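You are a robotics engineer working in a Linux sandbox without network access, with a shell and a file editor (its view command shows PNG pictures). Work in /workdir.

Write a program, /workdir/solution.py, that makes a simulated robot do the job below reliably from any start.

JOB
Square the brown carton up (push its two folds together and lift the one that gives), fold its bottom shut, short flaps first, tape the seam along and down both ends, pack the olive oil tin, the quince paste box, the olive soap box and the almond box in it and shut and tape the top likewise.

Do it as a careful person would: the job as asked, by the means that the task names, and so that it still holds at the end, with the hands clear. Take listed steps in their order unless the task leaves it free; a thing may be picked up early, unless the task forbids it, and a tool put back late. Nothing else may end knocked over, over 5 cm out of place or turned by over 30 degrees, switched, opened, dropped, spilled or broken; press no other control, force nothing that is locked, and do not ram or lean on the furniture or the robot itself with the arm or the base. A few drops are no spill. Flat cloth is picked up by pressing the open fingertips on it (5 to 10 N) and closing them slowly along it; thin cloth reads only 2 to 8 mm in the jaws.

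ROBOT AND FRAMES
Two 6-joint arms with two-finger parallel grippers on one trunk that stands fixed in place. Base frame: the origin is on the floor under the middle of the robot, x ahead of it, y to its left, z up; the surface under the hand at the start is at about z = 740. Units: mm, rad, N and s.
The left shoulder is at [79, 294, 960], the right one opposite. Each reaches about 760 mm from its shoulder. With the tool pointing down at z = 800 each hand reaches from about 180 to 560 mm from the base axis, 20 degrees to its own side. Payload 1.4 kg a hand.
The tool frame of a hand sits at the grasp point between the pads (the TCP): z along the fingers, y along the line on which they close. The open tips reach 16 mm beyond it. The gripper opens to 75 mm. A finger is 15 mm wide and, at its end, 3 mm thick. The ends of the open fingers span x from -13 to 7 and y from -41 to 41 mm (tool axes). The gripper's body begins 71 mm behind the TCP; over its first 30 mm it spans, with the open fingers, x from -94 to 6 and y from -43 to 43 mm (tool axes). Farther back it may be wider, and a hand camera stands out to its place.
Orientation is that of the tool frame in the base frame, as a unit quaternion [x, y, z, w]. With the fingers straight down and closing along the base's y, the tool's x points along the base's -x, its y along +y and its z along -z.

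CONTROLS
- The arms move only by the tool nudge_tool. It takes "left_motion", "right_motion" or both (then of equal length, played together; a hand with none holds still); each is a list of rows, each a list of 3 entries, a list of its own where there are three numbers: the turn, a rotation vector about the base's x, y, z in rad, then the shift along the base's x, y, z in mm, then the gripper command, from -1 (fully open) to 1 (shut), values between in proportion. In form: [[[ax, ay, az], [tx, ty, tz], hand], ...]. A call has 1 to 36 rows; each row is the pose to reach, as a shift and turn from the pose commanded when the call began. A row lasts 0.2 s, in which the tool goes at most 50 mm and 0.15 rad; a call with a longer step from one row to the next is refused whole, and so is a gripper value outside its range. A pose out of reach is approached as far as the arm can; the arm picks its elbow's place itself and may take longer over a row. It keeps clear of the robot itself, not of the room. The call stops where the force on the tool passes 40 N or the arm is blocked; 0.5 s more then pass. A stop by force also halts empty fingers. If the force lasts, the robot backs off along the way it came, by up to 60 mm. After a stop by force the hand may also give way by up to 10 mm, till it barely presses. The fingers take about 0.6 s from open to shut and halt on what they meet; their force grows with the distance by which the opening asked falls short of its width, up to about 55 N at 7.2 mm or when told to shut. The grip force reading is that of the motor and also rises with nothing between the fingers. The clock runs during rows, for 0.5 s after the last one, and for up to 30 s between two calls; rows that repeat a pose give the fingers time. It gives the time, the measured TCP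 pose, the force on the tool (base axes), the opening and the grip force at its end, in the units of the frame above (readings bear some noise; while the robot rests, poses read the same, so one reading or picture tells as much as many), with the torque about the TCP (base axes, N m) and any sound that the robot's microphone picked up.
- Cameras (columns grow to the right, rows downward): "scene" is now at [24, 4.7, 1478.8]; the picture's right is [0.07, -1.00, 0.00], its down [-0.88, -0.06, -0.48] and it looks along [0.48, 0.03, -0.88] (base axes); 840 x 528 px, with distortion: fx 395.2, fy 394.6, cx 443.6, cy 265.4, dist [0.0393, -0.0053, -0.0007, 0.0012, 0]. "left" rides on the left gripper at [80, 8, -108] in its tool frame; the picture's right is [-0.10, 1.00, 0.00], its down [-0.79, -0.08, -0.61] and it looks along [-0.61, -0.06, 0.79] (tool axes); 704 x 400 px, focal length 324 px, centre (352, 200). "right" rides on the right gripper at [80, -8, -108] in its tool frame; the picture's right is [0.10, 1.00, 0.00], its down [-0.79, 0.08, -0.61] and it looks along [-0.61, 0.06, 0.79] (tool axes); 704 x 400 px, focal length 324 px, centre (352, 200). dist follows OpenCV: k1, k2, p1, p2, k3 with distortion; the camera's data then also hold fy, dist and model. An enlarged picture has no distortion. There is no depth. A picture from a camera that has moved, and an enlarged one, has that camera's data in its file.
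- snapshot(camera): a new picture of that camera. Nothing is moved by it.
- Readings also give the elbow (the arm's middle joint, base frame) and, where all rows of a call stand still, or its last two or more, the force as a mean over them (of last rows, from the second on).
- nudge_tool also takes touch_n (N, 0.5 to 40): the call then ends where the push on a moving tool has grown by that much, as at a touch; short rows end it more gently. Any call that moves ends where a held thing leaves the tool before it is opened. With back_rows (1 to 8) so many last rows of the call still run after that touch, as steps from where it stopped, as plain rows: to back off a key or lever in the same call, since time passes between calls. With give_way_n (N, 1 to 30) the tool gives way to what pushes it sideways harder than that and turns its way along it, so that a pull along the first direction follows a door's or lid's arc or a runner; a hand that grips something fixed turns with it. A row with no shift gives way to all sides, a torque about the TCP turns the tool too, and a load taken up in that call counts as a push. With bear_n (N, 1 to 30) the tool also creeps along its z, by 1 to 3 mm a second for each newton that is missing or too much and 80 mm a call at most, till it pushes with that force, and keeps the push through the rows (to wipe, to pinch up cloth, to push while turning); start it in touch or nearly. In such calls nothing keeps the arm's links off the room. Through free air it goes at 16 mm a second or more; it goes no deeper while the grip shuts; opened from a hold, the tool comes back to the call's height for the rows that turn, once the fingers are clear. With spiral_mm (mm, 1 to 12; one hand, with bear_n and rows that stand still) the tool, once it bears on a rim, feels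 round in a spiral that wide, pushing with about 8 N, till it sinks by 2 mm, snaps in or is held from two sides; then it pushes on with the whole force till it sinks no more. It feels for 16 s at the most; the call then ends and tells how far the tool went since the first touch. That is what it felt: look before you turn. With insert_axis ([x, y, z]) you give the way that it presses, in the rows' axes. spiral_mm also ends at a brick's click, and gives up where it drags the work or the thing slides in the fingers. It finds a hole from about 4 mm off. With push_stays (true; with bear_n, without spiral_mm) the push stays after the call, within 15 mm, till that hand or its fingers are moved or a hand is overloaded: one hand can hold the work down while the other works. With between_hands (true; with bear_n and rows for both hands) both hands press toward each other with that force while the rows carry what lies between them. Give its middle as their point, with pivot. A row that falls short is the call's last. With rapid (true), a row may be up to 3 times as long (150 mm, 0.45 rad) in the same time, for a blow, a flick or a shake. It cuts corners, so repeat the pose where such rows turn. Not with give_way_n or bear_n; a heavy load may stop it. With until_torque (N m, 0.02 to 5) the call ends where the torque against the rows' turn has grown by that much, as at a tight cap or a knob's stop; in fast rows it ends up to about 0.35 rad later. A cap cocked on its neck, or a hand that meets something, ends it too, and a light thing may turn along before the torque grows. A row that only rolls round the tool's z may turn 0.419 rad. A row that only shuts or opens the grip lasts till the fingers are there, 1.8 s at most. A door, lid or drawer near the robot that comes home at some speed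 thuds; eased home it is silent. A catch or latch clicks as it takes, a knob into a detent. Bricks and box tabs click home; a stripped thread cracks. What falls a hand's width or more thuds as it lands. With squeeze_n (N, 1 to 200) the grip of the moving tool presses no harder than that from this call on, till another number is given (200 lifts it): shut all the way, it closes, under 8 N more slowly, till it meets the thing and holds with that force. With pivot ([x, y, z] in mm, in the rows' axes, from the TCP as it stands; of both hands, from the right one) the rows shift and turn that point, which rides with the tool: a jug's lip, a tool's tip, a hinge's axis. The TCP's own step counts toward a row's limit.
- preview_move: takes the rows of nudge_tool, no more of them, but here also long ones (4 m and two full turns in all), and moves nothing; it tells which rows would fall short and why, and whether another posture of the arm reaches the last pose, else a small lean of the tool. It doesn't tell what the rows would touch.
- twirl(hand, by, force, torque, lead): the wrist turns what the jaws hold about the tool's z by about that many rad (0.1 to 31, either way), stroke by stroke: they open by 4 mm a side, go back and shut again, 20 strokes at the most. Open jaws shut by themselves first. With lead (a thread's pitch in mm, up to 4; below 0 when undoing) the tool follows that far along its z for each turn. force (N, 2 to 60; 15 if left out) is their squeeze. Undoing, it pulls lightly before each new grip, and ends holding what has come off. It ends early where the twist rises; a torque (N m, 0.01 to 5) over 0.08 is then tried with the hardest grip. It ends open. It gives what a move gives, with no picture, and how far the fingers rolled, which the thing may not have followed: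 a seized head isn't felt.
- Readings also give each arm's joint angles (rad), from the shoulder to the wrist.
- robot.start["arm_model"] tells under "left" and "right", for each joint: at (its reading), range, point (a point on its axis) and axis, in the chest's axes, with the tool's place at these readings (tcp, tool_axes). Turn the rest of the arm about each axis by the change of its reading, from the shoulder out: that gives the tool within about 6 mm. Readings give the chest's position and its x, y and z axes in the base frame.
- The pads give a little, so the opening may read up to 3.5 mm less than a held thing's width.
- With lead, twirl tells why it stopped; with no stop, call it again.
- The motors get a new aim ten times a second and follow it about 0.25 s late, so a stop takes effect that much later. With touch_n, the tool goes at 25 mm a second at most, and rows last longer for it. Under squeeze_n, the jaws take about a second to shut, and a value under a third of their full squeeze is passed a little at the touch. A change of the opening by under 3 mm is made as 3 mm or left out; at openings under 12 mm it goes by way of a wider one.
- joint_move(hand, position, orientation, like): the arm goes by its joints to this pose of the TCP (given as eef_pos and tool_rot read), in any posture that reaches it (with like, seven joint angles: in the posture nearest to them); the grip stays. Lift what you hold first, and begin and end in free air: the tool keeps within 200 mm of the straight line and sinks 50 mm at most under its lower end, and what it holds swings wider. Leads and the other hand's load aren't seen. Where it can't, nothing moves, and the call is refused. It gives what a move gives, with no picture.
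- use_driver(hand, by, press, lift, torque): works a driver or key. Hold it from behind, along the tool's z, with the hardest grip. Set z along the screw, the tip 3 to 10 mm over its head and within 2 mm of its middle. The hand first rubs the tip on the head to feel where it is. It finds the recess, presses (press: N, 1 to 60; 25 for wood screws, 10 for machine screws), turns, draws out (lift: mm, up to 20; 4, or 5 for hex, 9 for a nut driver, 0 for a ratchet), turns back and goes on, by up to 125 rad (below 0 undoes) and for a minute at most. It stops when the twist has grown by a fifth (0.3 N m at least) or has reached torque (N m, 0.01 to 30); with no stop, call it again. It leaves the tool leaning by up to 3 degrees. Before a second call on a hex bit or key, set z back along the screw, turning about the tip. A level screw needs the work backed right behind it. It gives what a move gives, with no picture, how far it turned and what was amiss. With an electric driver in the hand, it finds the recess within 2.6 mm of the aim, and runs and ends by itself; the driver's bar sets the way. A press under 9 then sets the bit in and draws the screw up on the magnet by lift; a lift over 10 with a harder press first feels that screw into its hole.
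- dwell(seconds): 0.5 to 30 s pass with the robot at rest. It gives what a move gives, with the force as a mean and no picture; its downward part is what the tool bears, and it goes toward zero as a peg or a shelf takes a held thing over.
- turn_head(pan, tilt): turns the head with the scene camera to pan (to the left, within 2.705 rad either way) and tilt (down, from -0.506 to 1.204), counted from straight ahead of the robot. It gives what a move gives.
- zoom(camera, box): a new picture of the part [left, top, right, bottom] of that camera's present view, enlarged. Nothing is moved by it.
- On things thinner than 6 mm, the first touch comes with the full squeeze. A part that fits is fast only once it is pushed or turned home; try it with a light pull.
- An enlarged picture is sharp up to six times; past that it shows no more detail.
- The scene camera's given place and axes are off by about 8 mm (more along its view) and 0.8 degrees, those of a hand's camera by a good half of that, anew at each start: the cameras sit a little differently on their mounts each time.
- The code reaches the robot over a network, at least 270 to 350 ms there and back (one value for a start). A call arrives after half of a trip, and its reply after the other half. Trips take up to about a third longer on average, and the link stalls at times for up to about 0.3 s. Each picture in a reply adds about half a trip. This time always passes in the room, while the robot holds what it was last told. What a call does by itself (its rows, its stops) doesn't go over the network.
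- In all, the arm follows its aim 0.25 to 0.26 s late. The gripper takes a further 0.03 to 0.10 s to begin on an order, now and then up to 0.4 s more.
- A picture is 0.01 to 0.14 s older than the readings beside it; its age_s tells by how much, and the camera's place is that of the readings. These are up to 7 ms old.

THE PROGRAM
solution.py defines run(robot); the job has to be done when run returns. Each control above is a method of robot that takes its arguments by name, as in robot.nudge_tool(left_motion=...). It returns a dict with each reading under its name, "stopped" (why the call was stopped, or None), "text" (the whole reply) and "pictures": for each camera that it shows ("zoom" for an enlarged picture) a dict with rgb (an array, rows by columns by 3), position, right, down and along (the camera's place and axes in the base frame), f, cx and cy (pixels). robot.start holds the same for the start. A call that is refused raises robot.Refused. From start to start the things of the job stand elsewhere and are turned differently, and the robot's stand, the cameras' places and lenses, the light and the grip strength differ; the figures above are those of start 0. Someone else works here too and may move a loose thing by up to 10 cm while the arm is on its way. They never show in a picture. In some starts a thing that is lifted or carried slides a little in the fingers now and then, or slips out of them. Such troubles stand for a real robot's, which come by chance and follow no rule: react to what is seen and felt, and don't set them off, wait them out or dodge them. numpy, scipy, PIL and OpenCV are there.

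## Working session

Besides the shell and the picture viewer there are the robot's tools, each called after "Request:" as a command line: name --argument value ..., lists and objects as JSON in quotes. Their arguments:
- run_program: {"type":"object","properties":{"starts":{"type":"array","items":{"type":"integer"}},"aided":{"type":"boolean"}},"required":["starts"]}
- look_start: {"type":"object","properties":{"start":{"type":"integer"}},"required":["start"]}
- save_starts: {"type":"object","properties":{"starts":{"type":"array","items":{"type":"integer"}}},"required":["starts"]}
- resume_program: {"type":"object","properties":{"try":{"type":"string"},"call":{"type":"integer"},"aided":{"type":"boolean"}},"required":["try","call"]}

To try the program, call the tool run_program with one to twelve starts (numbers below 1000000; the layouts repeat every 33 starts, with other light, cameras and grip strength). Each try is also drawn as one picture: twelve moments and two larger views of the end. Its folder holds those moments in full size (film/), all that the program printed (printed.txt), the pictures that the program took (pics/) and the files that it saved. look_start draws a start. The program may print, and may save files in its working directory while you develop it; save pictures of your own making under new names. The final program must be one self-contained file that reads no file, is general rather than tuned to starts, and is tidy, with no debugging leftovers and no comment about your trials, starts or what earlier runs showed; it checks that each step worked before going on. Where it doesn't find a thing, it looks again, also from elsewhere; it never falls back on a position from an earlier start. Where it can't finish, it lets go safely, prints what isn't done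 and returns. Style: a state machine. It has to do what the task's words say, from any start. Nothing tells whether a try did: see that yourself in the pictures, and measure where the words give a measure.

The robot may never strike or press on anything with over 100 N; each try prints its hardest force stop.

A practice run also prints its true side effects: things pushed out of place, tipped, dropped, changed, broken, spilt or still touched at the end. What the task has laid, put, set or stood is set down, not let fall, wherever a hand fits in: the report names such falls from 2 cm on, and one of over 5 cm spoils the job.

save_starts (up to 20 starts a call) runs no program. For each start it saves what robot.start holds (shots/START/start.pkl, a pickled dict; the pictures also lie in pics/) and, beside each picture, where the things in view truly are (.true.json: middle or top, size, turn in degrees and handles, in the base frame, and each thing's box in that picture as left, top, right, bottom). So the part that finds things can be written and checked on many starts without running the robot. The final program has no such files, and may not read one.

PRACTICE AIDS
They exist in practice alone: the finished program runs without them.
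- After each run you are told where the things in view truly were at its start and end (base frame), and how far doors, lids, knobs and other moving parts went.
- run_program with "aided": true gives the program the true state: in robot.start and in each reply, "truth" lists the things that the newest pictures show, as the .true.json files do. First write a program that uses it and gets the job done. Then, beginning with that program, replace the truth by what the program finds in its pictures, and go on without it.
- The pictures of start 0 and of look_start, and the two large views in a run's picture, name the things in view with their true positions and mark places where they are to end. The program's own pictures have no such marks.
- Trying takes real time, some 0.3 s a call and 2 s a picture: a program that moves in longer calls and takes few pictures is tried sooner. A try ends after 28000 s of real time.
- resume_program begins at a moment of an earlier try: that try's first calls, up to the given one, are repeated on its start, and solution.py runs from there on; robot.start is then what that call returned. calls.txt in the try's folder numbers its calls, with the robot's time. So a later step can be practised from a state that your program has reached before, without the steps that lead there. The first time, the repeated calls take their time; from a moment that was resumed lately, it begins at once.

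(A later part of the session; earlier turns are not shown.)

```bash
cd /workdir; cat src/f_moves.py | sed -n 1,330p
```

```text
# ---------------------------------------------------------------------------------------------- moving the goods

GRIP_DEPTH = 17.0
GRIP_TILT = 7.0
GOODS_SQUEEZE = 20


def grasp_pose(place, z):
    """The left hand with its fingertips at a height, closing across the place's x axis."""
    point = place.at(0, 0, z)
    heading = outward('left', point)
    return tips_at(point, upright('left', point, aim(heading + wrap(place.yaw - heading, 180), GRIP_TILT), spare=3))


def take(arms, good, place):
    """Takes a good from above, beginning over it, and lifts it."""
    z = TABLE + good.height - GRIP_DEPTH
    arms.move({'left': grasp_pose(place, z + 32)}, speed=100, hold=1)
    arms.move({'left': grasp_pose(place, z).moved(arms.lag('left'))}, speed=60, hold=1)
    arms.grip({'left': SHUT}, hold=5, squeeze=GOODS_SQUEEZE)
    check_held(arms, good)
    arms.move({'left': grasp_pose(place, z + 62)}, speed=100, hold=1)
    check_held(arms, good)


def check_held(arms, good):
    if abs(arms.gap('left') - good.width + 1) > 5:
        raise Trouble(f'the {good.name} is not between the fingers')


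def put_down(arms, good, place):
    z = TABLE + good.height - GRIP_DEPTH
    arms.travel({'left': grasp_pose(place, z + 62)}, lambda points: TABLE + good.height + 40, speed=150)
    check_held(arms, good)
    lag = arms.lag('left')
    arms.move({'left': [grasp_pose(place, z + rise).moved(lag) for rise in (10, -10)]}, speed=60, hold=1)
    arms.move({'left': grasp_pose(place, z).moved(lag * (1, 1, 0)).opened(OPEN)}, hold=3, squeeze_n=200)
    arms.move({'left': grasp_pose(place, z + 70)}, speed=100)


def drag_pose(hand, point):
    """The shut hand with its fingertips at a point. The left one has its camera to the side, to reach far."""
    R = aim(outward(hand, point), 0) @ rot_z(70 if hand == 'left' else 0)
    return tips_at(point, upright(hand, point, R, 25, 12), SHUT)


def drag(arms, tracks, force):
    """Presses the fingertips on a thing, beginning over it, and draws each hand along its track of points."""
    def poses(index, up=0.0, firm=0.0, pull=0.0):
        result = {}
        for hand, track in tracks.items():
            point, way = track[index] + Z * up, track[index] - track[index - 1]
            load = force * min(1, 560 / norm(point - SHOULDER[hand])) * (pull * way / max(norm(way), 1) - firm * Z)
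            result[hand] = loaded(hand, drag_pose(hand, point), (load, point))
        return result

    arms.move(poses(0, 18), speed=100, hold=1)
    arms.move({hand: [poses(0, -3)[hand].moved(arms.lag(hand)), poses(0, 0, 0.5)[hand]] for hand in tracks}, speed=60)
    arms.move(poses(0, 0, 1), speed=60, hold=1)
    ends = {hand: arms.pose(hand).tips + track[-1] - track[0] for hand, track in tracks.items()}
    path = [poses(index, 0, 1, 0.4) for index in range(1, len(next(iter(tracks.values()))))]
    arms.move({hand: [step[hand] for step in path] for hand in tracks}, speed=70, hold=1)
    for _ in range(2):
        short = {hand: (end - arms.pose(hand).tips) * (1, 1, 0) for hand, end in ends.items()}
        if max(map(norm, short.values())) > 5:
            arms.move({hand: arms.told[hand].moved(np.clip(short[hand], -25, 25)) for hand in tracks}, speed=50, hold=1)
    arms.move({hand: [poses(-1, up)[hand] for up in (0, 75)] for hand in tracks}, speed=100)


# Each good goes into the near (-1) or the far (1) row of the carton, onto a floor of this height.
STOWAGE = {TIN: (-1, 747), QUINCE: (1, 747), SOAP: (-1, 747 + TIN.height), ALMOND: (1, 747 + QUINCE.height)}


def stow_pose(good, carton, x, y, floor, lean=0.0):
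    point = carton.at(x, y, floor + good.height - GRIP_DEPTH)
    R = carton.R @ rot_y(-lean) @ aim(-90, GRIP_TILT)
    return tips_at(point, R if lean else upright('left', point, R))


def stow(arms, good, carton):
    """Brings the held good over the flaps and sets it down inside the carton."""
    row, floor = STOWAGE[good]
    x, lean = (42, 16.6) if row > 0 else (-35, -11)

    def pose(x, z, y=-24, lean=0.0):
        return stow_pose(good, carton, x, y, z, lean)

    start = carton.local(arms.told['left'].tips)
    arms.travel({'left': pose(np.clip(start[0], -100, 20), 930, max(start[1], 230))}, lambda points: TABLE + 80)
    arms.move({'left': [pose(0, 935, 100), pose(0, 935, -10)]}, speed=120, hold=1)
    check_held(arms, good)
    arms.move({'left': [pose(0, 880, -10), pose(0, 845, -15)]}, speed=100, hold=1)
    lag = arms.lag('left')
    down = [pose(10 * row, 830, lean=lean / 2), pose(x, max(802, floor + 22), lean=lean)]
    arms.move({'left': [p.moved(lag) for p in down]}, speed=60, hold=1)
    down = [pose(x, floor + 8, lean=lean), pose(x - 2 * row, floor - 8, lean=lean)]
    arms.move({'left': [p.moved(lag) for p in down]}, speed=40, hold=1)
    arms.move({'left': pose(x - 4 * row, floor + 4, lean=lean).opened(good.width + 9)}, hold=3, squeeze_n=200)
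    arms.move({'left': [pose(x - 8 * row, floor + 30, lean=lean * 0.9), pose(10 * row, max(floor + 50, 835), lean=lean / 3),
                        pose(0, 870, -10), pose(0, 925, -10), pose(0, 925, 200)]}, speed=100)


# ---------------------------------------------------------------------------------------------- opening the carton

class Squaring:
    """Opens the lying carton. Its place is that of the lower long wall, and the opening is 0 while it is flat."""

    def __init__(self, arms, carton, opening):
        self.arms, self.carton, self.opening, self.left = arms, carton, opening, carton.R @ Y
        self.folds = {'left': carton.at(0, 111, TABLE), 'right': carton.at(0, -261, TABLE)}
        self.hinge = carton.at(0, -114, TABLE + 4)

    def at_fold(self, hand, off=0.0, up=0.0, push=0.0, lift=0.0, lean=-40):
        """The shut hand at its fold on the table."""
        out = self.left * SIDE[hand]
        return pressing(hand, self.folds[hand] + out * off + Z * up, aim(self.carton.yaw, 0, lean * (hand == 'left')),
                        Z * lift - out * push, SHUT)

    def brace(self, force, lean=-40):
        return self.at_fold('left', push=force, lift=-3, lean=lean)

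    def bend(self, angle, firm=1, off=0):
        """The right hand at the raised fold."""
        R = aim(self.carton.yaw, ramp(angle, [30, 100], [0, 31.5]), -ramp(angle, [60, 120], [0, 28.6]))
        out, on = Z * sin(angle) - self.left * cos(angle), Z * cos(angle) + self.left * sin(angle)
        point = self.hinge + out * 152 + R[:, 2] * ramp(angle, [20, 90], [10, 16]) - R[:, 1] * (8 + off)
        force = on * ramp(angle, [90, 115], [1.5, 2.5]) - out * ramp(angle, [20, 50, 90, 115, 140], [10, 5, 3, 5, 3])
        return pressing('right', point, R, force * firm, SHUT)

    def beside(self, hand, up):
        return self.bend(self.opening, 0, 22).moved(Z * up) if hand == 'right' and self.opening else self.at_fold(hand, 14, up)

    def hover(self):
        return {hand: self.beside(hand, 75) for hand in SIDE}

    def run(self):
        self.arms.move({hand: self.beside(hand, 20) for hand in SIDE}, speed=100, hold=1)
        self.arms.move({hand: self.beside(hand, -9).moved(self.arms.lag(hand)) for hand in SIDE}, speed=50, hold=1)
        for hand in SIDE:
            self.folds[hand][2] = self.arms.pose(hand).tips[2]
        if not self.opening:
            self.lift_fold()
        self.bend_over()

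    def lift_fold(self):
        """Pushes the folds together and lifts the right one."""
        arms = self.arms
        arms.move({'left': self.brace(3), 'right': self.at_fold('right', push=3, lift=-1)}, speed=40, hold=1)
        arms.move({'left': self.brace(24), 'right': self.at_fold('right', push=24)}, speed=60, hold=1)
        self.hinge = self.carton.at(0, self.carton.local(arms.pose('right').tips)[1] + 144, TABLE + 4)
        arms.move({'right': self.at_fold('right', up=35, push=24, lift=2)}, speed=30, hold=1)
        arms.move({'left': self.brace(10), 'right': self.bend(22)}, speed=60)

    def bend_over(self):
        """Bends the walls past square, so that they stay open."""
        arms = self.arms
        for brace, angles, speed in (((5, -40), (30, 40, 50), 60), ((2, -63), (60, 70, 80, 90), 80), ((2, -63), (100, 110, 122), 80)):
            if path := [self.bend(angle) for angle in angles if angle > self.opening]:
                arms.move({'left': self.brace(*brace), 'right': path}, speed=speed)
        arms.move({'left': [arms.told['left'].moved(self.left * out + Z * up) for out, up in ((8, 25), (30, 60), (170, 100))]})
        arms.move({'right': [self.bend(angle) for angle in np.linspace(122, 142, 5)]}, speed=60, hold=2)
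        arms.move({'right': [self.bend(angle, 0) for angle in np.linspace(130, 70, 6)] + [self.bend(70, 0, 30)]}, speed=80)


def end_flap_pose(hand, carton, opening, back=0.0, up=0.0, tilt=70):
    """A hand before its short flap at the near end of the lying carton, as level as it can be."""
    point = carton.at(-99 - back, 111.5 * SIDE[hand] - 64 * cos(opening) / sin(opening), TABLE + 64 + up)
    point[0] = max(point[0], 337)
    while tilt > 50 and margin(hand, tips_at(point, aim(carton.yaw, tilt))) < 2.5:
        tilt -= 1
    return tips_at(point, aim(carton.yaw, tilt), 45)


def stand_up(arms, carton, opening, goal):
    """Takes the lying carton by its near short flaps and tips it onto its far end."""
    arms.move({hand: [end_flap_pose(hand, carton, opening, back, up) for back, up in ((55, 65), (45, 10), (0, 0))]
               for hand in SIDE}, speed=100, hold=1)
    arms.grip(dict.fromkeys(SIDE, SHUT), squeeze=8)
    check_pinched(arms, SIDE)
    first, last = carton.shifted(116, 0), goal.shifted(-90, -5)

    def pose(hand, tipped, tilt, lift=-2.0):
        edge = first.toward(last, min(tipped / 55, 1))
        point = edge.at(0, 0, TABLE + lift) + edge.R @ rot_y(tipped) @ vec(-218, 111.5 * SIDE[hand], 68)
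        return tips_at(point, aim(edge.yaw, tilt))

    level = {hand: np.degrees(np.arccos(-arms.told[hand].R[2, 2])) for hand in SIDE}
    arms.move({hand: [pose(hand, tipped, level[hand] - tipped, ramp(tipped, [0, 10, 45, 55], [5, 15, 15, -2]))
                      for tipped in np.linspace(0, 55, 8)] for hand in SIDE}, speed=100, turn=23, hold=1)
    for hand in SIDE:
        arms.move({hand: [arms.told[hand].opened(20)] * 3 + [pose(hand, 55, 52), pose(hand, 55, 52).opened(SHUT)]}, hold=4)
    arms.move({hand: [pose(hand, tipped, 107 - tipped) for tipped in np.linspace(55, 90, 5)] for hand in SIDE},
              speed=80, hold=1)
    arms.grip(dict.fromkeys(SIDE, 45))
    arms.move({hand: [Pose(arms.told[hand].p + goal.R @ shift, aim(goal.yaw, tilt))
                      for shift, tilt in (((-25, 0, 70), 32), ((-40, 70 * side, 75), 40))] for hand, side in SIDE.items()},
              speed=80)


def check_pinched(arms, hands):
    if not all(1.2 < arms.gap(hand) < 9 for hand in hands):
        raise Trouble('the fingers missed a flap')


# ---------------------------------------------------------------------------------------------- moving the carton

def clamp_pose(hand, carton, x, z, gap=0.0, force=0.0, lift=0.0, back=0.0):
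    """The shut hand at its end wall of the carton, or a gap off it and drawn back."""
    side, k = SIDE[hand], ramp(carton.yaw, [15, 53], [0, 1])
    if hand == 'left':
        R, away = aim(-80 - 40 * k, 60), vec(0, 0.2, 0.7)
    else:
        R, away = aim(55 - 25 * k - 0.15 * k * back, 60, 17 * k - 0.1 * k * back), vec(-0.8 * k, 0.2 * k - 0.2, 0.8 - 0.35 * k)
    R = carton.R @ R
    pose = Pose(carton.at(*(vec(x, side * (HALF_LONG + gap), z) + away * back)) - R @ (-6, 0, TIP), R, SHUT)
    return loaded(hand, pose, (carton.R @ (0, -side * force, lift), pose.tips))


class Clamp:
    """Holds the carton between the fingertips of both hands, by its end walls."""

    force = 7.5

    def __init__(self, arms, x, z):
        self.arms, self.x, self.z = arms, x, z
        self.lags = dict.fromkeys(SIDE, np.zeros(3))

    def pose(self, hand, carton, up=0.0, **options):
        return clamp_pose(hand, carton, self.x, self.z + up, **options).moved(self.lags[hand])

    def hover(self, carton):
        return {hand: self.pose(hand, carton, gap=25, back=90) for hand in SIDE}

    def close(self, carton):
        self.arms.move({hand: [self.pose(hand, carton, gap=18, back=15), self.pose(hand, carton, gap=10)]
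                        for hand in SIDE}, speed=100, hold=1)
        self.lags = {hand: self.arms.lag(hand) for hand in SIDE}
        self.arms.move({hand: [self.pose(hand, carton), self.pose(hand, carton, force=self.force)] for hand in SIDE},
                       speed=60, hold=1)
        self.check()

    def tips(self):
        return [pose.p + pose.R @ (-6, 0, TIP) for pose in map(self.arms.pose, SIDE)]

    def check(self):
        left, right = self.tips()
        if not 190 < norm(left - right) < 260:
            raise Trouble('the carton is not between the hands')

    def felt(self):
        left, right = self.tips()
        return np.append((left + right)[:2] / 2, bearing(left - right))

    def open(self, carton, up=0.0):
        self.arms.move({hand: [self.pose(hand, carton, up), self.pose(hand, carton, up, gap=20),
                               self.pose(hand, carton, up, gap=25, back=90)] for hand in SIDE}, speed=80)

    def slide(self, start, goal):
        """Moves the carton, and makes up for what the soft arms fall short by."""
        self.close(start)
        first, lead, done = self.felt(), np.zeros(3), 0.0

        def pose(hand, share):
            carton = start.toward(goal, share)
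            twist = -carton.R @ X * SIDE[hand] * HALF_LONG * np.radians(lead[2])
            return self.pose(hand, carton, 12, force=self.force, lift=1).moved(np.append(lead[:2], 0) + twist)

        for share in (0.35, 0.7, 1, 1, 1):
            self.arms.move({hand: [pose(hand, s) for s in np.linspace(done, share, 3)] for hand in SIDE},
                           speed=60, turn=17, hold=1)
            self.check()
            short, done = first + (np.array(goal) - start) * share - self.felt(), share
            if share == 1 and norm(short[:2]) < 4 and abs(short[2]) < 1.5:
                break
            lead = np.clip(lead + short * (0.8, 0.8, 1.2), (-35, -35, -17), (35, 35, 17))
        self.arms.move({hand: self.pose(hand, goal, -4, force=self.force) for hand in SIDE}, speed=60, hold=1)
        self.open(goal)

    def tumble(self, start, goal, high, end):
        """Lifts the carton by its near side, so that it swings over between the fingertips, and sets it down."""
        self.close(start)
        self.arms.move({hand: [self.pose(hand, start.toward(goal, share), (high - self.z) * share, force=self.force, lift=0.5)
                               for share in (0.25, 0.5, 0.75, 1)] for hand in SIDE}, speed=60, turn=23, hold=2)
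        self.check()
        self.arms.move({hand: self.pose(hand, goal, end - 8 - self.z, force=self.force) for hand in SIDE}, speed=50, hold=1)
        self.open(goal, end - self.z)


# ---------------------------------------------------------------------------------------------- folding

class Top:
    """Poses over the upper end of the standing carton, in its axes and from the height of its long hinges."""

    def __init__(self, carton, z):
        self.carton, self.z = carton, z

    def at(self, x, y, z):
        return self.carton.at(x, y, self.z + z)

    def press(self, hand, point, R, force=(0, 0, 0), gap=SHUT):
        return pressing(hand, self.at(*point), self.carton.R @ R, self.carton.R @ force, gap)

    @staticmethod
    def on_flap(hinge, inward, angle, radius, off=0.0):
        """A point on a flap's outer face, or off it, and the direction out of that face."""
        out = Z * sin(angle) - inward * cos(angle)
        return hinge + (Z * cos(angle) + inward * sin(angle)) * radius + out * (4 + off), out

    def short_flap(self, hand, angle, force=0.0, off=0.0, radius=None):
        inward = -Y * SIDE[hand]
        point, out = self.on_flap(-112 * inward - 3.5 * Z, inward, angle, radius or ramp(angle, [90, 150], [56, 46]), off)
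        heading = -90 if hand == 'left' else ramp(angle, [0, 90], [55, 65])
        return self.press(hand, point, aim(heading, ramp(angle, [0, 45, 90, 150], [52, 43, 32, 18])), -out * force)

    def fork(self, hand, angle, force=0.0, off=0.0, up=0.0, gap=40):
        """The open hand astride its short flap, with the pad of the outer finger on it."""
        inward, R = -Y * SIDE[hand], aim(0, 15, -32 * SIDE[hand])
        point, out = self.on_flap(-112 * inward - 3.5 * Z - 4 * SIDE[hand] * X, inward, angle, 56, off - 2)
        return self.press(hand, point + Z * up - R[:, 1] * SIDE[hand] * gap / 2, R, -out * force, gap)

    def pinch(self, angle, gap, down=0.0, brace=0.0, back=0.0):
        """The left hand with the far flap between its fingers."""
        point, _ = self.on_flap(vec(77, 85 + back, 0), -X, angle, 34, -4)
        return self.press('left', point, rot_y(-angle) @ aim(-90, 76), (-brace, -0.08 * down, -down), gap)

    def towing(self, angle, gap, back=0.0):
        """The left hand at a long flap: over the near one while it is upright, else at the far one's end."""
        if angle:
```

```bash
cd /workdir; cat src/f_moves.py | sed -n 330,540p
```

```text
        if angle:
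            return self.pinch(angle, gap, back=back)
        return self.press('left', (-77, 0.3 * back, 45 + back), aim(-90, 25), gap=gap)

    def prod(self, y, z, force=0.0):
        """The right hand over the right short flap."""
        return self.press('right', (-20, y, z), aim(80, 55), -Z * force)

    def near_flap(self, angle, force=0.0, off=0.0, y=55, radius=48, down=0.0):
        point, out = self.on_flap(vec(-77, y, 0), X, angle, radius, off)
        return self.press('right', point, aim(0, ramp(angle, [0, 90], [55, 48])), -out * force - Z * down)

    def astride(self, z=4.0, down=13.0, brace=0.0, y=75):
        """The left hand with a finger on each long flap."""
        return self.press('left', (0, y, z), aim(-90, 45), (0, -brace, -down), OPEN)

    def peek(self):
        """The right hand with its camera on the right end wall."""
        return self.press('right', (-35, -160, 45), aim(50, 33))

    def beside_seam(self, z=4.0, down=13.0, brace=0.0, x=24, y=10, heading=-146, tilt=60):
        """The shut left hand on the far flap, out of the tape gun's way."""
        return self.press('left', (x, y, z), aim(heading, tilt), (0, -brace, -down))


def tow(arms, top, angle, goal):
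    """Draws the upright carton to a place by a flap, and makes up for what the soft arm falls short by."""
    start = top.carton
    arms.move({'left': top.towing(angle, 36)}, speed=80, hold=1)
    arms.grip({'left': SHUT}, hold=4)
    check_pinched(arms, ['left'])
    first = arms.pose('left')
    last = Pose(goal.at(*start.local(first.p)), goal.R @ start.R.T @ first.R)
    arms.move({'left': [Top(start.toward(goal, share), top.z).towing(angle, SHUT) for share in np.linspace(0.2, 1, 5)]},
              speed=70, turn=20, hold=1)
    for _ in range(2):
        now, told = arms.pose('left'), arms.told['left']
        short, turn = (last.p - now.p) * (1, 1, 0), np.degrees(rotvec(last.R @ now.R.T)[2])
        if norm(short) > 4 or abs(turn) > 1.5:
            arms.move({'left': Pose(told.p + np.clip(short, -25, 25), rot_z(np.clip(turn, -8, 8)) @ told.R)},
                      speed=50, turn=15, hold=1)
    there = Top(goal, top.z)
    arms.move({'left': there.towing(angle, 36)}, hold=3)
    arms.move({'left': there.towing(angle, 36, back=65)}, speed=100)


def start_short(arms, top):
    """Bends the short flaps half in with the pads. On the smooth fingertips the open sleeve would slip and collapse."""
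    arms.move({hand: top.fork(hand, 0, off=10) for hand in SIDE}, speed=80, hold=1)
    arms.move({hand: [top.fork(hand, angle, min(angle / 2, 6.5)) for angle in np.linspace(0, 70, 8)] for hand in SIDE},
              speed=80, hold=2)
    arms.move({hand: [top.fork(hand, 35), top.fork(hand, 15, off=10), top.fork(hand, 0, off=25, up=45)] for hand in SIDE},
              speed=100)


def fold_short(arms, top, limits):
    """Folds the short flaps in, beyond shut, so that they stay down."""
    def pose(hand, angle, firm):
        angle = min(angle, limits[hand])
        return top.short_flap(hand, angle, firm * ramp(angle, [0, 15, 50, 90, 150], [0, 6, 5, 4, 6]))

    most = max(limits.values())
    arms.move({hand: [pose(hand, angle, 1) for angle in np.linspace(0, most, 12)] for hand in SIDE}, speed=80, hold=15)
    arms.move({hand: [pose(hand, angle, 0) for angle in np.linspace(most, 90, 4)] + [top.short_flap(hand, 70, 0, 70, 30)]
               for hand in SIDE}, speed=100)


def fold_long(arms, top):
    """Rolls the far flap down with the left hand and pushes the near one over with the right, creasing both."""
    arms.move({'left': top.pinch(0, 50), 'right': top.prod(-62, 20)}, speed=80, hold=1)
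    arms.grip({'left': SHUT}, hold=4, squeeze=40)
    check_pinched(arms, ['left'])
    arms.move({'left': top.pinch(0, SHUT, 7), 'right': top.prod(-62, -12, 2)}, speed=80, hold=1)
    arms.move({'left': [top.pinch(angle, SHUT, 7) for angle in np.linspace(12, 84, 7)] + [top.pinch(84, SHUT, 8)]},
              speed=80, turn=29, hold=1)
    arms.move({'right': [top.prod(-70, 60), top.near_flap(0, 0, 0, -60, 140), top.near_flap(0, 0, 50, -20, 130),
                         top.near_flap(0, 0, 35, 20, 70), top.near_flap(0, 0, 25)]}, hold=1)
    stages = ((0, 0, 0), (5, 4, 3), (10, 8, 7), (15, 12, 10), (20, 15, 10), (35, 11, 7), (50, 8, 5), (65, 6, 3))
    arms.move({'left': [top.pinch(84, SHUT, 8, brace) for _, _, brace in stages],
               'right': [top.near_flap(angle, force) for angle, force, _ in stages]}, speed=60, hold=10)
    arms.move({'left': [top.pinch(angle, SHUT, down) for angle, down in ((84, 6), (60, 4), (46, 1))],
               'right': top.near_flap(65, down=6)}, speed=100, hold=1)
    arms.move({'left': top.pinch(46, 30)}, hold=3, squeeze_n=200)
    arms.move({'left': top.pinch(46, 30, back=60), 'right': top.near_flap(90, y=40, down=10)}, hold=8)
    arms.move({'right': [top.near_flap(90), top.near_flap(60, off=5), top.near_flap(45, off=55)]}, speed=100)


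# ---------------------------------------------------------------------------------------------- taping

GUN_GRIP, GUN_GRIP_AXES = vec(180, 38, 6), rot_y(-15) @ rot_z(180)
GUN_WEIGHT, GUN_MIDDLE = 4.3, vec(130, 45, 0)


class TapeGun:
    """The tape gun in the right hand."""

    def __init__(self, arms):
        self.arms, self.grip = arms, GUN_GRIP

    def pose(self, roller, G, force=np.zeros(3), carried=1.0):
        pose = Pose(roller + G @ self.grip, G @ GUN_GRIP_AXES)
        return loaded('right', pose, (force, roller), (Z * GUN_WEIGHT * carried, roller + G @ GUN_MIDDLE))

    def felt(self):
        """The roller's place and the gun's axes by the arm's readings."""
        pose = self.arms.pose('right')
        G = pose.R @ GUN_GRIP_AXES.T
        return pose.p - G @ self.grip, G

    def correct(self, roller):
        """Takes in where the roller truly is."""
        felt, G = self.felt()
        self.grip = self.grip - G.T @ (roller - felt)

    def at_handle(self, place, up=0.0, skew=None):
        """The hand at the handle of the lying gun."""
        roller, G = lying_gun(place)
        return Pose(roller + G @ self.grip + Z * up, rot_z(self.skew(place) if skew is None else skew) @ G @ GUN_GRIP_AXES)

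    def skew(self, place):
        """By how much the hand must be askew to the handle for the sake of the wrist."""
        return next((skew for skew in range(45) if all(margin('right', self.at_handle(place, up, skew)) > 3
                                                       for up in (0, 100))), 45)

    def lying(self, place, up, carried=1.0):
        pose = self.at_handle(place, up)
        return loaded('right', pose, (Z * GUN_WEIGHT * carried, pose.p + lying_gun(place)[1] @ (GUN_MIDDLE - self.grip)))

    def take(self, place):
        self.arms.move({'right': self.at_handle(place, 30)}, speed=100, hold=1)
        self.arms.move({'right': self.at_handle(place).moved(self.arms.lag('right'))}, speed=60, hold=1)
        self.arms.grip({'right': SHUT}, hold=4)
        self.check()
        self.arms.move({'right': self.lying(place, 100)}, speed=100, hold=1)
        self.check()

    def check(self):
        if not 17 < self.arms.gap('right') < 32:
            raise Trouble('the tape gun is not between the fingers')

    def turned(self, home):
        """The place, swung round the roll from `home` as little as need be, at which the wrist can lay the gun."""
        for skew in range(50):
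            place = home.shifted(100, -55, skew).shifted(-100, 55)
            if self.skew(place) == 0:
                break
        return place

    def lay(self, home):
        """Lays the gun down, and swings its handle back to where it was."""
        place = self.turned(home)
        self.arms.move({'right': [self.lying(place, 10), self.lying(place, -6, 0)]}, speed=80, hold=1)
        self.arms.grip({'right': OPEN})
        if place.yaw - home.yaw > 10:
            self.arms.move({'right': [self.at_handle(place, 6), self.at_handle(home.shifted(0, -18), 6)]}, speed=50, hold=1)
            place = home
        self.arms.move({'right': [self.at_handle(place, 15), self.at_handle(place, 110)]}, speed=100)
        self.grip = GUN_GRIP

    def over(self, top, y, z, slope, push=0.0, up=0.0):
        """The roller in the plane of the seam, and the handle at a slope."""
        G = top.carton.R @ rot_x(slope) @ np.roll(np.eye(3), 1, 0)
        return self.pose(top.at(-2, y, z + 1.5), G, top.carton.R @ vec(0, push, up))

    def hover(self, top):
        return self.over(top, -150, 30, 86)

    def tape(self, top):
        """Rolls the tape up the right end, along the seam and down the left end, and cuts it."""
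        arms = self.arms

        def at(*values):
            return self.over(top, *values)

        def roller_y():
            return top.carton.local(self.felt()[0])[1]

        arms.move({'right': [at(-152, -50, 88), at(-145, -58, 88)]}, speed=80, hold=1)
        arms.move({'right': at(-128, -62, 88)}, speed=60)
        arms.move({'right': at(-126, -62, 88, 6), 'left': top.astride(brace=6)}, speed=60, hold=1)
        wall = roller_y()
        arms.move({'right': at(-126, -22, 88, 6, 2.5)}, speed=50, hold=1)
        for z in (10, 18, 26):
            arms.move({'right': [at(-126, z - 18, 86, 3, 2.5), at(-126, z, 84, 2.5, 2)], 'left': top.astride(brace=3)},
                      speed=50, hold=1)
            if roller_y() > wall + 14:
                break
        arms.move({'right': [at(-108, z + 6, 82, 2), at(-102, 12, 80, 1.5, -8)]}, speed=60, hold=1)
        arms.move({'right': at(-50, 12, 79, 2, -8)}, speed=50, hold=1)
        arms.move({'right': at(-50, 12, 79, 2, -11),
                   'left': [top.astride(down=0), top.astride(40, 0, y=100), top.beside_seam(45, 0, 0, 90, 70, -140),
                            top.beside_seam(45, 0, 0, 100, 30, -148, 62)]}, speed=120, hold=1)
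        arms.move({'right': [at(10, 12, 60, 2, -11), at(70, 12, 46, 2, -11)]}, speed=50, hold=1)
        arms.move({'left': [top.beside_seam(35, 0, x=40), top.beside_seam(10, 0), top.beside_seam()]}, speed=100, hold=1)
        arms.move({'right': [at(95, 14, 40, 2, -7), at(106, 14, 38, 2, -5), at(120, 8, 36, 2, -3)]}, speed=50, hold=1)
        arms.move({'right': [at(130, -15, 36, 0, -2), at(129, -20, 36, -5, -2)],
                   'left': [top.beside_seam(), top.beside_seam(brace=-3)]}, speed=50, hold=1)
        arms.move({'right': [at(129, -45, 36, -5, -2), at(129, -64, 41, -5, -2)]}, speed=50, hold=1)
        for slope in (48, 56, 64):
            arms.move({'right': at(129, -64, slope, -5)}, speed=50, hold=1)
            if 'snap' in arms.reply['text']:
                break
        arms.move({'right': at(150, -60, slope), 'left': top.beside_seam()}, speed=50, hold=1)
        arms.move({'left': [top.beside_seam(down=0), top.beside_seam(50, 0, x=90)]}, speed=100)
        arms.move({'right': [at(165, 40, 70), at(100, 100, 80), at(-100, 100, 85)]}, speed=120)
```

```bash
cd /workdir; cat src/g_job.py; cat src/d_eyes.py
```

```text
# ---------------------------------------------------------------------------------------------- the job

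class End(NamedTuple):
    """An end of the carton while it is up, and how the carton is handled then."""
    name: str
    hinge: float
    short_limits: dict
    folding: Place
    taping: Place


BOTTOM = End('bottom', 916.5, {'left': 152, 'right': 152}, Place(470, -80, 6), Place(430, -72, 53))
TOP = End('top', 843.0, {'left': 152, 'right': 108}, Place(474, -80, 4), Place(452, -72, 52))
TUMBLING = Place(460, -40, 10)
FLAPS_UP, SHORT_BENT = (0, 0, 0, 0), (0, 0, 30, 30)
SHORT_IN, LONG_IN, TAPED = (0, 0, 90, 90), (47, 47, 90, 90), (90, 90, 90, 90)


class Job:
    """The state machine. Each state looks, checks what was done before, acts, and names the next state."""

    VISITS = {'clear': 20, 'fetch': 9, 'pack': 30, 'turn_over': 8}

    def __init__(self, robot):
        self.arms, self.eyes = Arms(robot), Eyes(robot)
        self.gun = TapeGun(self.arms)
        self.corner = self.work = self.parking = self.gun_place = self.gun_home = self.carton = self.doubted = None
        self.card, self.goods, self.shape, self.tries = [], {}, [FLAT], {}
        self.end, self.opening, self.far = BOTTOM, 0.0, 780.0

    def run(self):
        state, visits = 'survey', {}
        while state:
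            key = state, self.end.name
            visits[key] = visits.get(key, 0) + 1
            if visits[key] > self.VISITS.get(state, 6):
                print(f'Not done: the job stopped at "{state}".')
                return
            try:
                state = self.step(state)
            except Trouble as trouble:
                print(f'{state}: {trouble}')
                self.let_go()
        print('Done.')

    def step(self, state):
        return getattr(self, state)()

    # ---- moving about

    def height(self, points):
        """How high a hand must keep at these points on its way."""
        heights = np.full(len(points), TABLE + 65)
        if self.carton:
            corners, local = np.concatenate(self.shape), self.carton.local(points)
            over = np.all((local > corners.min(0) - 25) & (local < corners.max(0) + 25), axis=1, where=(True, True, False))
            heights[over] = max(corners[:, 2].max() + 25, TABLE + 65)
        return heights

    def go(self, goals, **options):
        self.arms.travel(goals, self.height, **options)

    def rest(self, *hands):
        goals = {hand: REST[hand] for hand in hands or SIDE if norm(self.arms.told[hand].p - REST[hand].p) > 1}
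        if goals:
            self.go(goals)
        for hand in goals:
            self.arms.anchor(hand)

    def let_go(self):
        """Takes the load off, opens the fingers and draws the hands back."""
        arms = self.arms
        slack = {hand: arms.pose(hand).opened(min(arms.gap(hand) + 25, OPEN)) for hand in SIDE}
        with suppress(Trouble):
            arms.move(slack, hold=3, squeeze_n=200)
            arms.move({hand: pose.moved(45 * Z - 30 * pose.R[:, 2]) for hand, pose in slack.items()}, speed=80)
        with suppress(Trouble):
            self.rest()

    def approach(self, goals, solids, **options):
        """Takes the hands to a thing that was just seen. Tells whether it is still there."""
        before = self.eyes.last
        self.go(goals, **options)
        inner = before.mask(solids)
        bared = np.sum(inner * self.eyes.again().table * (1 - before.tinted(160, 214, 0.05)))
        corners = np.concatenate(solids)
        confirmed = np.shape(self.doubted) == corners.shape and np.abs(self.doubted - corners).max() < 6
        moved = bared > 6 * before.mm(corners[0]) * np.sqrt(inner.sum()) and not confirmed
        self.doubted = corners if moved else None
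        return not moved

    # ---- looking

    def solids(self, but=None):
        things = {good: placed(place, [good.solid()]) for good, place in self.goods.items()}
        things['card'] = self.card
        if self.carton:
            things['carton'] = placed(self.carton, self.shape)
        if self.gun_place:
            things['gun'] = gun_solids(self.gun_place)
        return [solid for thing, solids in things.items() if thing != but for solid in solids]

    def hidden(self, view, but=None):
        """Where in a view a thing can't be: on another one, or off the table."""
        near, left = self.corner
        bench = block((near - 90, left - 1350, TABLE), (near + 600, left + 40, TABLE + 50))
        return np.maximum(1 - view.mask([bench]), view.mask(self.solids(but), 3 * view.mm(bench[0])))

    def search(self, name, finder, least, around=None):
        """Runs a finder on a close view round some solids, then on whole views with the head turned about."""
        views = [lambda: self.eyes.close_up(np.concatenate(around), 50)] if around else []
        for look in views + [lambda pan=pan: self.eyes.view(pan) for pan in (0.0, -0.45, 0.45)]:
            grade, *found = finder(look())
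            if grade > least:
                return found
        raise Trouble(f'the {name} is not to be seen')

    def see_flat(self):
        self.carton, = self.search('flat carton', lambda view: find_flat(view, self.hidden(view, 'carton')), 0.7,
                                   self.carton and placed(self.carton, [FLAT]))

    def see_gun(self):
        self.gun_place, = self.search('tape gun', lambda view: find_gun(view, self.hidden(view, 'gun')), 0.4,
                                      self.gun_place and gun_solids(self.gun_place))

    def see_good(self, good, view=None):
        def finder(view):
            hidden = self.hidden(view, good)
            found = find_good(view, good, hidden, [self.goods[good].xy] if good in self.goods else [])
            return found if found[0] > 0.6 else find_good(view, good, hidden)

        grade, place = finder(view) if view else (0, None)
        if grade < 0.55:
            last = good in self.goods and placed(self.goods[good], [good.solid()])
            place, = self.search(good.name, finder, 0.5, last)
        self.goods[good] = place

    def see_goods(self, goods):
        view = self.eyes.view()
        for good in sorted(goods, key=(ALMOND, TIN, QUINCE, SOAP).index):
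            self.see_good(good, view)

    def see_carton(self, shape, values=(), steps=()):
        """Finds the opened carton by the outline that shape(*values) gives it."""
        def finder(view):
            starts = [(self.carton.x + x, self.carton.y + y, self.carton.yaw + yaw, *values)
                      for x in range(-100, 101, 50) for y in range(-100, 101, 50) for yaw in (-30, 0, 30)]
            return fit_carton(view, self.hidden(view, 'carton'), shape, starts, steps)

        self.rest()
        self.carton, values = self.search('carton', finder, 0.6, placed(self.carton, shape(*values)))
        self.shape = shape(*values)
        return values

    def see_standing(self, flaps):
        self.see_carton(lambda: standing(self.end.hinge, flaps))
        return Top(self.carton, self.end.hinge)

    def see_roller(self):
        roller, G = self.gun.felt()
        grade, place = find_roller(self.eyes.close_up(roller + np.concatenate([ROLL, ROLLER]) @ G.T, 50), roller, G)
        if grade < 0.6:
            raise Trouble('the tape gun does not sit right in the fingers')
        return place

    # ---- steps that several states share

    def shift_good(self, shift):
        good, goal, carried = shift
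        self.see_good(good)
        start = self.goods[good]
        if carried:
            if self.take_good(good):
                put_down(self.arms, good, goal)
                self.goods[good] = goal
        else:
            track = [start.toward(goal, share).at(0, 0, TABLE + good.height) for share in np.linspace(0, 1, 7)]
            if self.approach({'left': drag_pose('left', track[0] + 60 * Z)}, placed(start, [good.solid()])):
                drag(self.arms, {'left': track}, 8)
                self.goods[good] = goal

    def take_good(self, good):
        place = self.goods[good]
        there = self.approach({'left': grasp_pose(place, TABLE + good.height + 65).opened(OPEN)}, placed(place, [good.solid()]))
        if there:
            take(self.arms, good, place)
        return there

    def brought(self, goal, flaps, mm=16, degrees=7):
        """Tells whether the standing carton is at a place, and moves it there if it is not."""
        tries = self.tries.get(goal, 0)
        if self.carton.near(goal, mm + 3 * tries, degrees + tries):
            return True
        self.tries[goal] = tries + 1
        if self.carton.near(goal, 35, 12):
            goal = self.carton.toward(goal, 1.6)
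        body, top, clamp = placed(self.carton, self.shape[:1]), Top(self.carton, self.end.hinge), Clamp(self.arms, 0, 885)
        if self.end is TOP and self.approach({'left': top.towing(flaps[1], 36, back=65)}, body):
            tow(self.arms, top, flaps[1], goal)
            self.carton = goal
        if self.end is BOTTOM and self.approach(clamp.hover(self.carton), body):
            clamp.slide(self.carton, goal)
            self.carton = goal
        return False

    # ---- the states

    def survey(self):
        self.rest()
        self.eyes.calibrate()
        view = self.eyes.view()
        self.corner = find_table(view)
        self.see_flat()
        self.card = find_card(view, view.mask(self.solids('card')))
        self.far = min([780] + [corners[:, 0].min() - 6 for corners in self.card])
        self.see_gun()
        self.gun_home = self.gun_place
        self.see_goods(GOODS)
        gun_side = np.concatenate(gun_solids(self.gun_place))[:, 1].max()
        self.work = Place(min(508, self.far - 128), max(np.clip(self.corner[1] - 440, -105, -60), gun_side + 285), 0)
        self.parking = Parking(self.corner, self.work, flat_patch(self.carton), [])
        return 'clear'

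    def clear(self):
        """Puts the goods aside."""
        self.rest()
        self.see_goods(self.goods)
        shift = self.parking.next_shift(self.goods)
        if shift is None:
            return 'fetch'
        self.shift_good(shift)
        return 'clear'

    def fetch(self):
        """Slides the flat carton between the hands."""
        self.rest()
        self.see_flat()
        start, goal = self.carton, self.work.shifted(0, -75)
        if start.near(goal, 18, 6):
            return 'square'
        route = flat_route(start, goal, self.far, np.concatenate(gun_solids(self.gun_place))[:, 1].max() + 15)
        across = rot_z(-(start.yaw + route[-1].yaw) / 2)[:2, 1] * 95
        spots = {hand: across * side for hand, side in SIDE.items()}
        if left_reach(start.shifted(*spots['left'])) > 690:
            spots, route = {'right': (0, 0)}, [place._replace(yaw=start.yaw) for place in route[:5]]
        tracks = {hand: [place.at(*spot, TABLE + 10) for place in [start] + route] for hand, spot in spots.items()}
        if self.approach({hand: drag_pose(hand, track[0] + 70 * Z) for hand, track in tracks.items()}, placed(start, [FLAT])):
            drag(self.arms, tracks, 7)
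            self.carton = route[-1]
        return 'fetch'

    def square(self):
        wall = self.carton.shifted(0, 0 if self.opening else 75)
        squaring = Squaring(self.arms, wall, self.opening)
        if not self.approach(squaring.hover(), placed(self.carton, self.shape)):
            return 'stand' if self.opening else 'fetch'
        squaring.run()
        self.carton, self.shape = wall.shifted(0, 15), sleeve(80)
        return 'stand'

    def stand(self):
        self.opening, = self.see_carton(sleeve, [80], [8])
        if self.opening < 12:
            self.carton, self.shape, self.opening = self.carton.shifted(0, -75), [FLAT], 0.0
            return 'fetch'
        if self.opening < 75:
            return 'square'
        if self.approach({hand: end_flap_pose(hand, self.carton, self.opening, 55, 125) for hand in SIDE},
                         placed(self.carton, self.shape)):
            stand_up(self.arms, self.carton, self.opening, BOTTOM.folding)
            self.carton, self.shape = BOTTOM.folding, standing(BOTTOM.hinge, FLAPS_UP)
            return 'start_short'
        return 'stand'

    def start_short(self):
        top = self.see_standing(FLAPS_UP)
        if self.approach({hand: top.fork(hand, 0, off=20, up=40) for hand in SIDE}, placed(self.carton, self.shape[:1])):
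            start_short(self.arms, top)
            return 'fold_short'
        return 'start_short'

    def fold_short(self):
        top = self.see_standing(FLAPS_UP if self.end is TOP else SHORT_BENT)
        if (self.end is BOTTOM or self.brought(self.end.folding, FLAPS_UP)) and self.approach(
                {hand: top.short_flap(hand, 0, off=30) for hand in SIDE}, placed(self.carton, self.shape[:1])):
            fold_short(self.arms, top, self.end.short_limits)
            return 'fold_long'
        return 'fold_short'

    def fold_long(self):
        top = self.see_standing(SHORT_IN)
        if self.approach({'left': top.pinch(0, 50, back=65), 'right': top.prod(-62, 45)},
                                                                   placed(self.carton, self.shape[:1])):
            fold_long(self.arms, top)
            return 'tape'
        return 'fold_long'

    def tape(self):
        top = self.see_standing(LONG_IN)
        if not self.brought(self.end.taping, LONG_IN, 16, 5):
            return 'tape'
        self.see_gun()
        if not self.approach({'right': self.gun.at_handle(self.gun_place, 100).opened(OPEN)}, gun_solids(self.gun_place)[:1]):
            return 'tape'
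        self.go({'left': top.astride(100, 0)})
        self.arms.move({'left': [top.astride(50, 0), top.astride(8, 6), top.astride()]}, speed=80, hold=1)
        self.gun.take(self.gun_place)
        self.shape, self.gun_place = standing(self.end.hinge, TAPED), None
        self.go({'right': self.gun.over(top, -175, 50, 80)}, turn=29)
        self.arms.move({'right': self.gun.hover(top)}, hold=2)
        self.gun.correct(self.see_roller())
        self.gun.tape(top)
        return 'lay_gun'

    def lay_gun(self):
        self.go({'right': self.gun.lying(self.gun.turned(self.gun_home), 100)}, turn=29)
        self.gun.lay(self.gun_home)
        self.gun_place = self.gun_home
        return 'check_tape'

    def check_tape(self):
        top = self.see_standing(TAPED)
        self.go({'right': top.peek()}, hold=3)
        self.eyes.from_hand('right')
        self.rest()
        self.see_gun()
        return 'turn_over' if self.end is BOTTOM else None

    def turn_over(self):
        self.see_standing(TAPED)
        if self.brought(TUMBLING, TAPED, 30, 12):
            clamp = Clamp(self.arms, -52, 858)
            if self.approach(clamp.hover(self.carton), placed(self.carton, self.shape[:1])):
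                goal = TUMBLING.shifted(-40, 0)
                clamp.tumble(self.carton, goal.shifted(47, 0), 950, 870)
                self.carton, self.shape = goal, ON_SIDE
                return 'turn_upright'
        return 'turn_over'

    def turn_upright(self):
        self.see_carton(lambda: ON_SIDE)
        clamp = Clamp(self.arms, -35, 803)
        if not self.approach(clamp.hover(self.carton), placed(self.carton, self.shape)):
            return 'turn_upright'
        goal = Place(440, -10, 4)
        clamp.tumble(self.carton, goal.shifted(20, 0), 878, 830)
        self.end, self.carton, self.shape = TOP, goal, standing(TOP.hinge, FLAPS_UP)
        patch = Patch(*PACKING, HALF_WIDE, HALF_LONG + 5)
        self.parking = Parking(self.corner, None, patch, [patch])
        return 'pack'

    def pack(self):
        self.see_standing(FLAPS_UP)
        if not self.goods:
            return 'fold_short'
        if self.brought(PACKING, FLAPS_UP, 14, 6):
            self.see_goods(self.goods)
            shift = self.parking.next_shift(self.goods)
            good = next(good for good in GOODS if good in self.goods)
            if shift:
                self.shift_good(shift)
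            else:
                self.see_good(good)
                if self.take_good(good):
                    stow(self.arms, good, self.carton)
                    del self.goods[good]
        return 'pack'


def run(robot):
    Job(robot).run()


# ---------------------------------------------------------------------------------------------- cameras

GRAIN = Grid(950, 180, 500, -700, 2)
HEAD_TILT = 0.96


def matches(first, second):
    """The pixels at which two pictures show the same specks of the table."""
    level = GRAIN.level(TABLE)
    tops = [picture.sample(level).astype(np.float32) for picture in (first, second)]
    logs = [np.log(top.mean(2) + 8) for top in tops]
    a, b = (np.clip(128 + 300 * (cv2.GaussianBlur(g, (0, 0), 1) - cv2.GaussianBlur(g, (0, 0), 6)), 0, 255)
            .astype(np.uint8) for g in logs)
    red, green, blue = np.moveaxis(tops[0], -1, 0)
    table = ((green > red * 1.12) & (blue > red * 1.05) & (green > blue * 0.95)).astype(np.float32)
    usable = cv2.blur(table, (17, 17)) > 0.8
    for picture in (first, second):
        usable &= picture.inside(picture.project(level), 15)
    specks = cv2.goodFeaturesToTrack(a, 400, 0.02, 6, mask=usable.astype(np.uint8), blockSize=7)
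    if specks is None:
        raise Trouble('the table is not in sight')
    there, found, _ = cv2.calcOpticalFlowPyrLK(a, b, specks, None, winSize=(17, 17), maxLevel=2)
    back, again, _ = cv2.calcOpticalFlowPyrLK(b, a, there, None, winSize=(17, 17), maxLevel=2)
    good = (found & again).ravel().astype(bool) & (np.linalg.norm((back - specks)[:, 0], axis=1) < 0.3)
    return [picture.project(np.c_[GRAIN.point(pixels[good, 0]), np.full(good.sum(), TABLE)])
            for picture, pixels in ((first, specks), (second, there))]


def find_mount(first, others):
    """How the scene camera sits on the head, from pictures of the table with the head turned."""
    pairs = [matches(first, other) for other in others]

    def misfit(mount):
        base = Picture(first.data, mount)
        errors = [(Picture(other.data, mount).project(base.on_level(here, TABLE)) - there).ravel()
                  for other, (here, there) in zip(others, pairs) if len(here)]
        return np.concatenate(errors + [0.3 * mount / vec(8, 8, 12, 1, 1, 1)])

    rough = least_squares(misfit, np.zeros(6), loss='soft_l1', f_scale=0.3).x
    return least_squares(misfit, rough, loss='cauchy', f_scale=0.3).x


class Eyes:
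    """Takes pictures with the scene camera and with the cameras on the hands."""

    def __init__(self, robot):
        self.robot = robot
        self.mount = np.zeros(6)
        self.white = self.head = self.whole = self.box = self.last = None

    def picture(self, pan, tilt=HEAD_TILT):
        if self.head != (pan, tilt):
            self.robot.turn_head(pan=pan, tilt=tilt)
            self.head = pan, tilt
        self.whole = Picture(self.robot.snapshot(camera='scene')['pictures']['scene'], self.mount)
        return self.whole

    def calibrate(self):
        self.mount = np.zeros(6)
        *others, first = (self.picture(*head) for head in ((0.5, 1.07), (-0.5, 1.07), (0.0, 0.75), (0.0, 1.07)))
        self.mount = find_mount(first, others)
        self.white = white_point(first)

    def view(self, pan=0.0):
        self.box, self.last = None, View(self.picture(pan).data, self.mount, self.white)
        return self.last

    def close_up(self, points, border=40):
        """An enlarged view that shows the points and some millimetres round them."""
        points = np.concatenate([points + shift for shift in block([-border] * 3, [border] * 3)])
        for pan in (0.0, np.radians(bearing(points.mean(0)))):
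            if self.head != (pan, HEAD_TILT):
                self.picture(pan)
            pixels = self.whole.project(points)
            if self.whole.inside(pixels).all():
                break
        frame = vec(*self.whole.rgb.shape[1::-1])
        size = frame * np.clip(np.max(np.ptp(pixels, axis=0) / frame), 0.2, 1)
        low = np.clip((pixels.min(0) + pixels.max(0) - size) / 2, 0, frame - size)
        self.box = [int(value) for value in (*low, *(low + size))]
        return self.again()

    def from_hand(self, hand):
        return View(self.robot.snapshot(camera=hand)['pictures'][hand], np.zeros(6), self.white)

    def again(self):
        """The last view, taken anew."""
        if not self.box:
            return self.view(self.head[0])
        self.last = View(self.robot.zoom(camera='scene', box=self.box)['pictures']['zoom'], self.mount, self.white)
        return self.last
```

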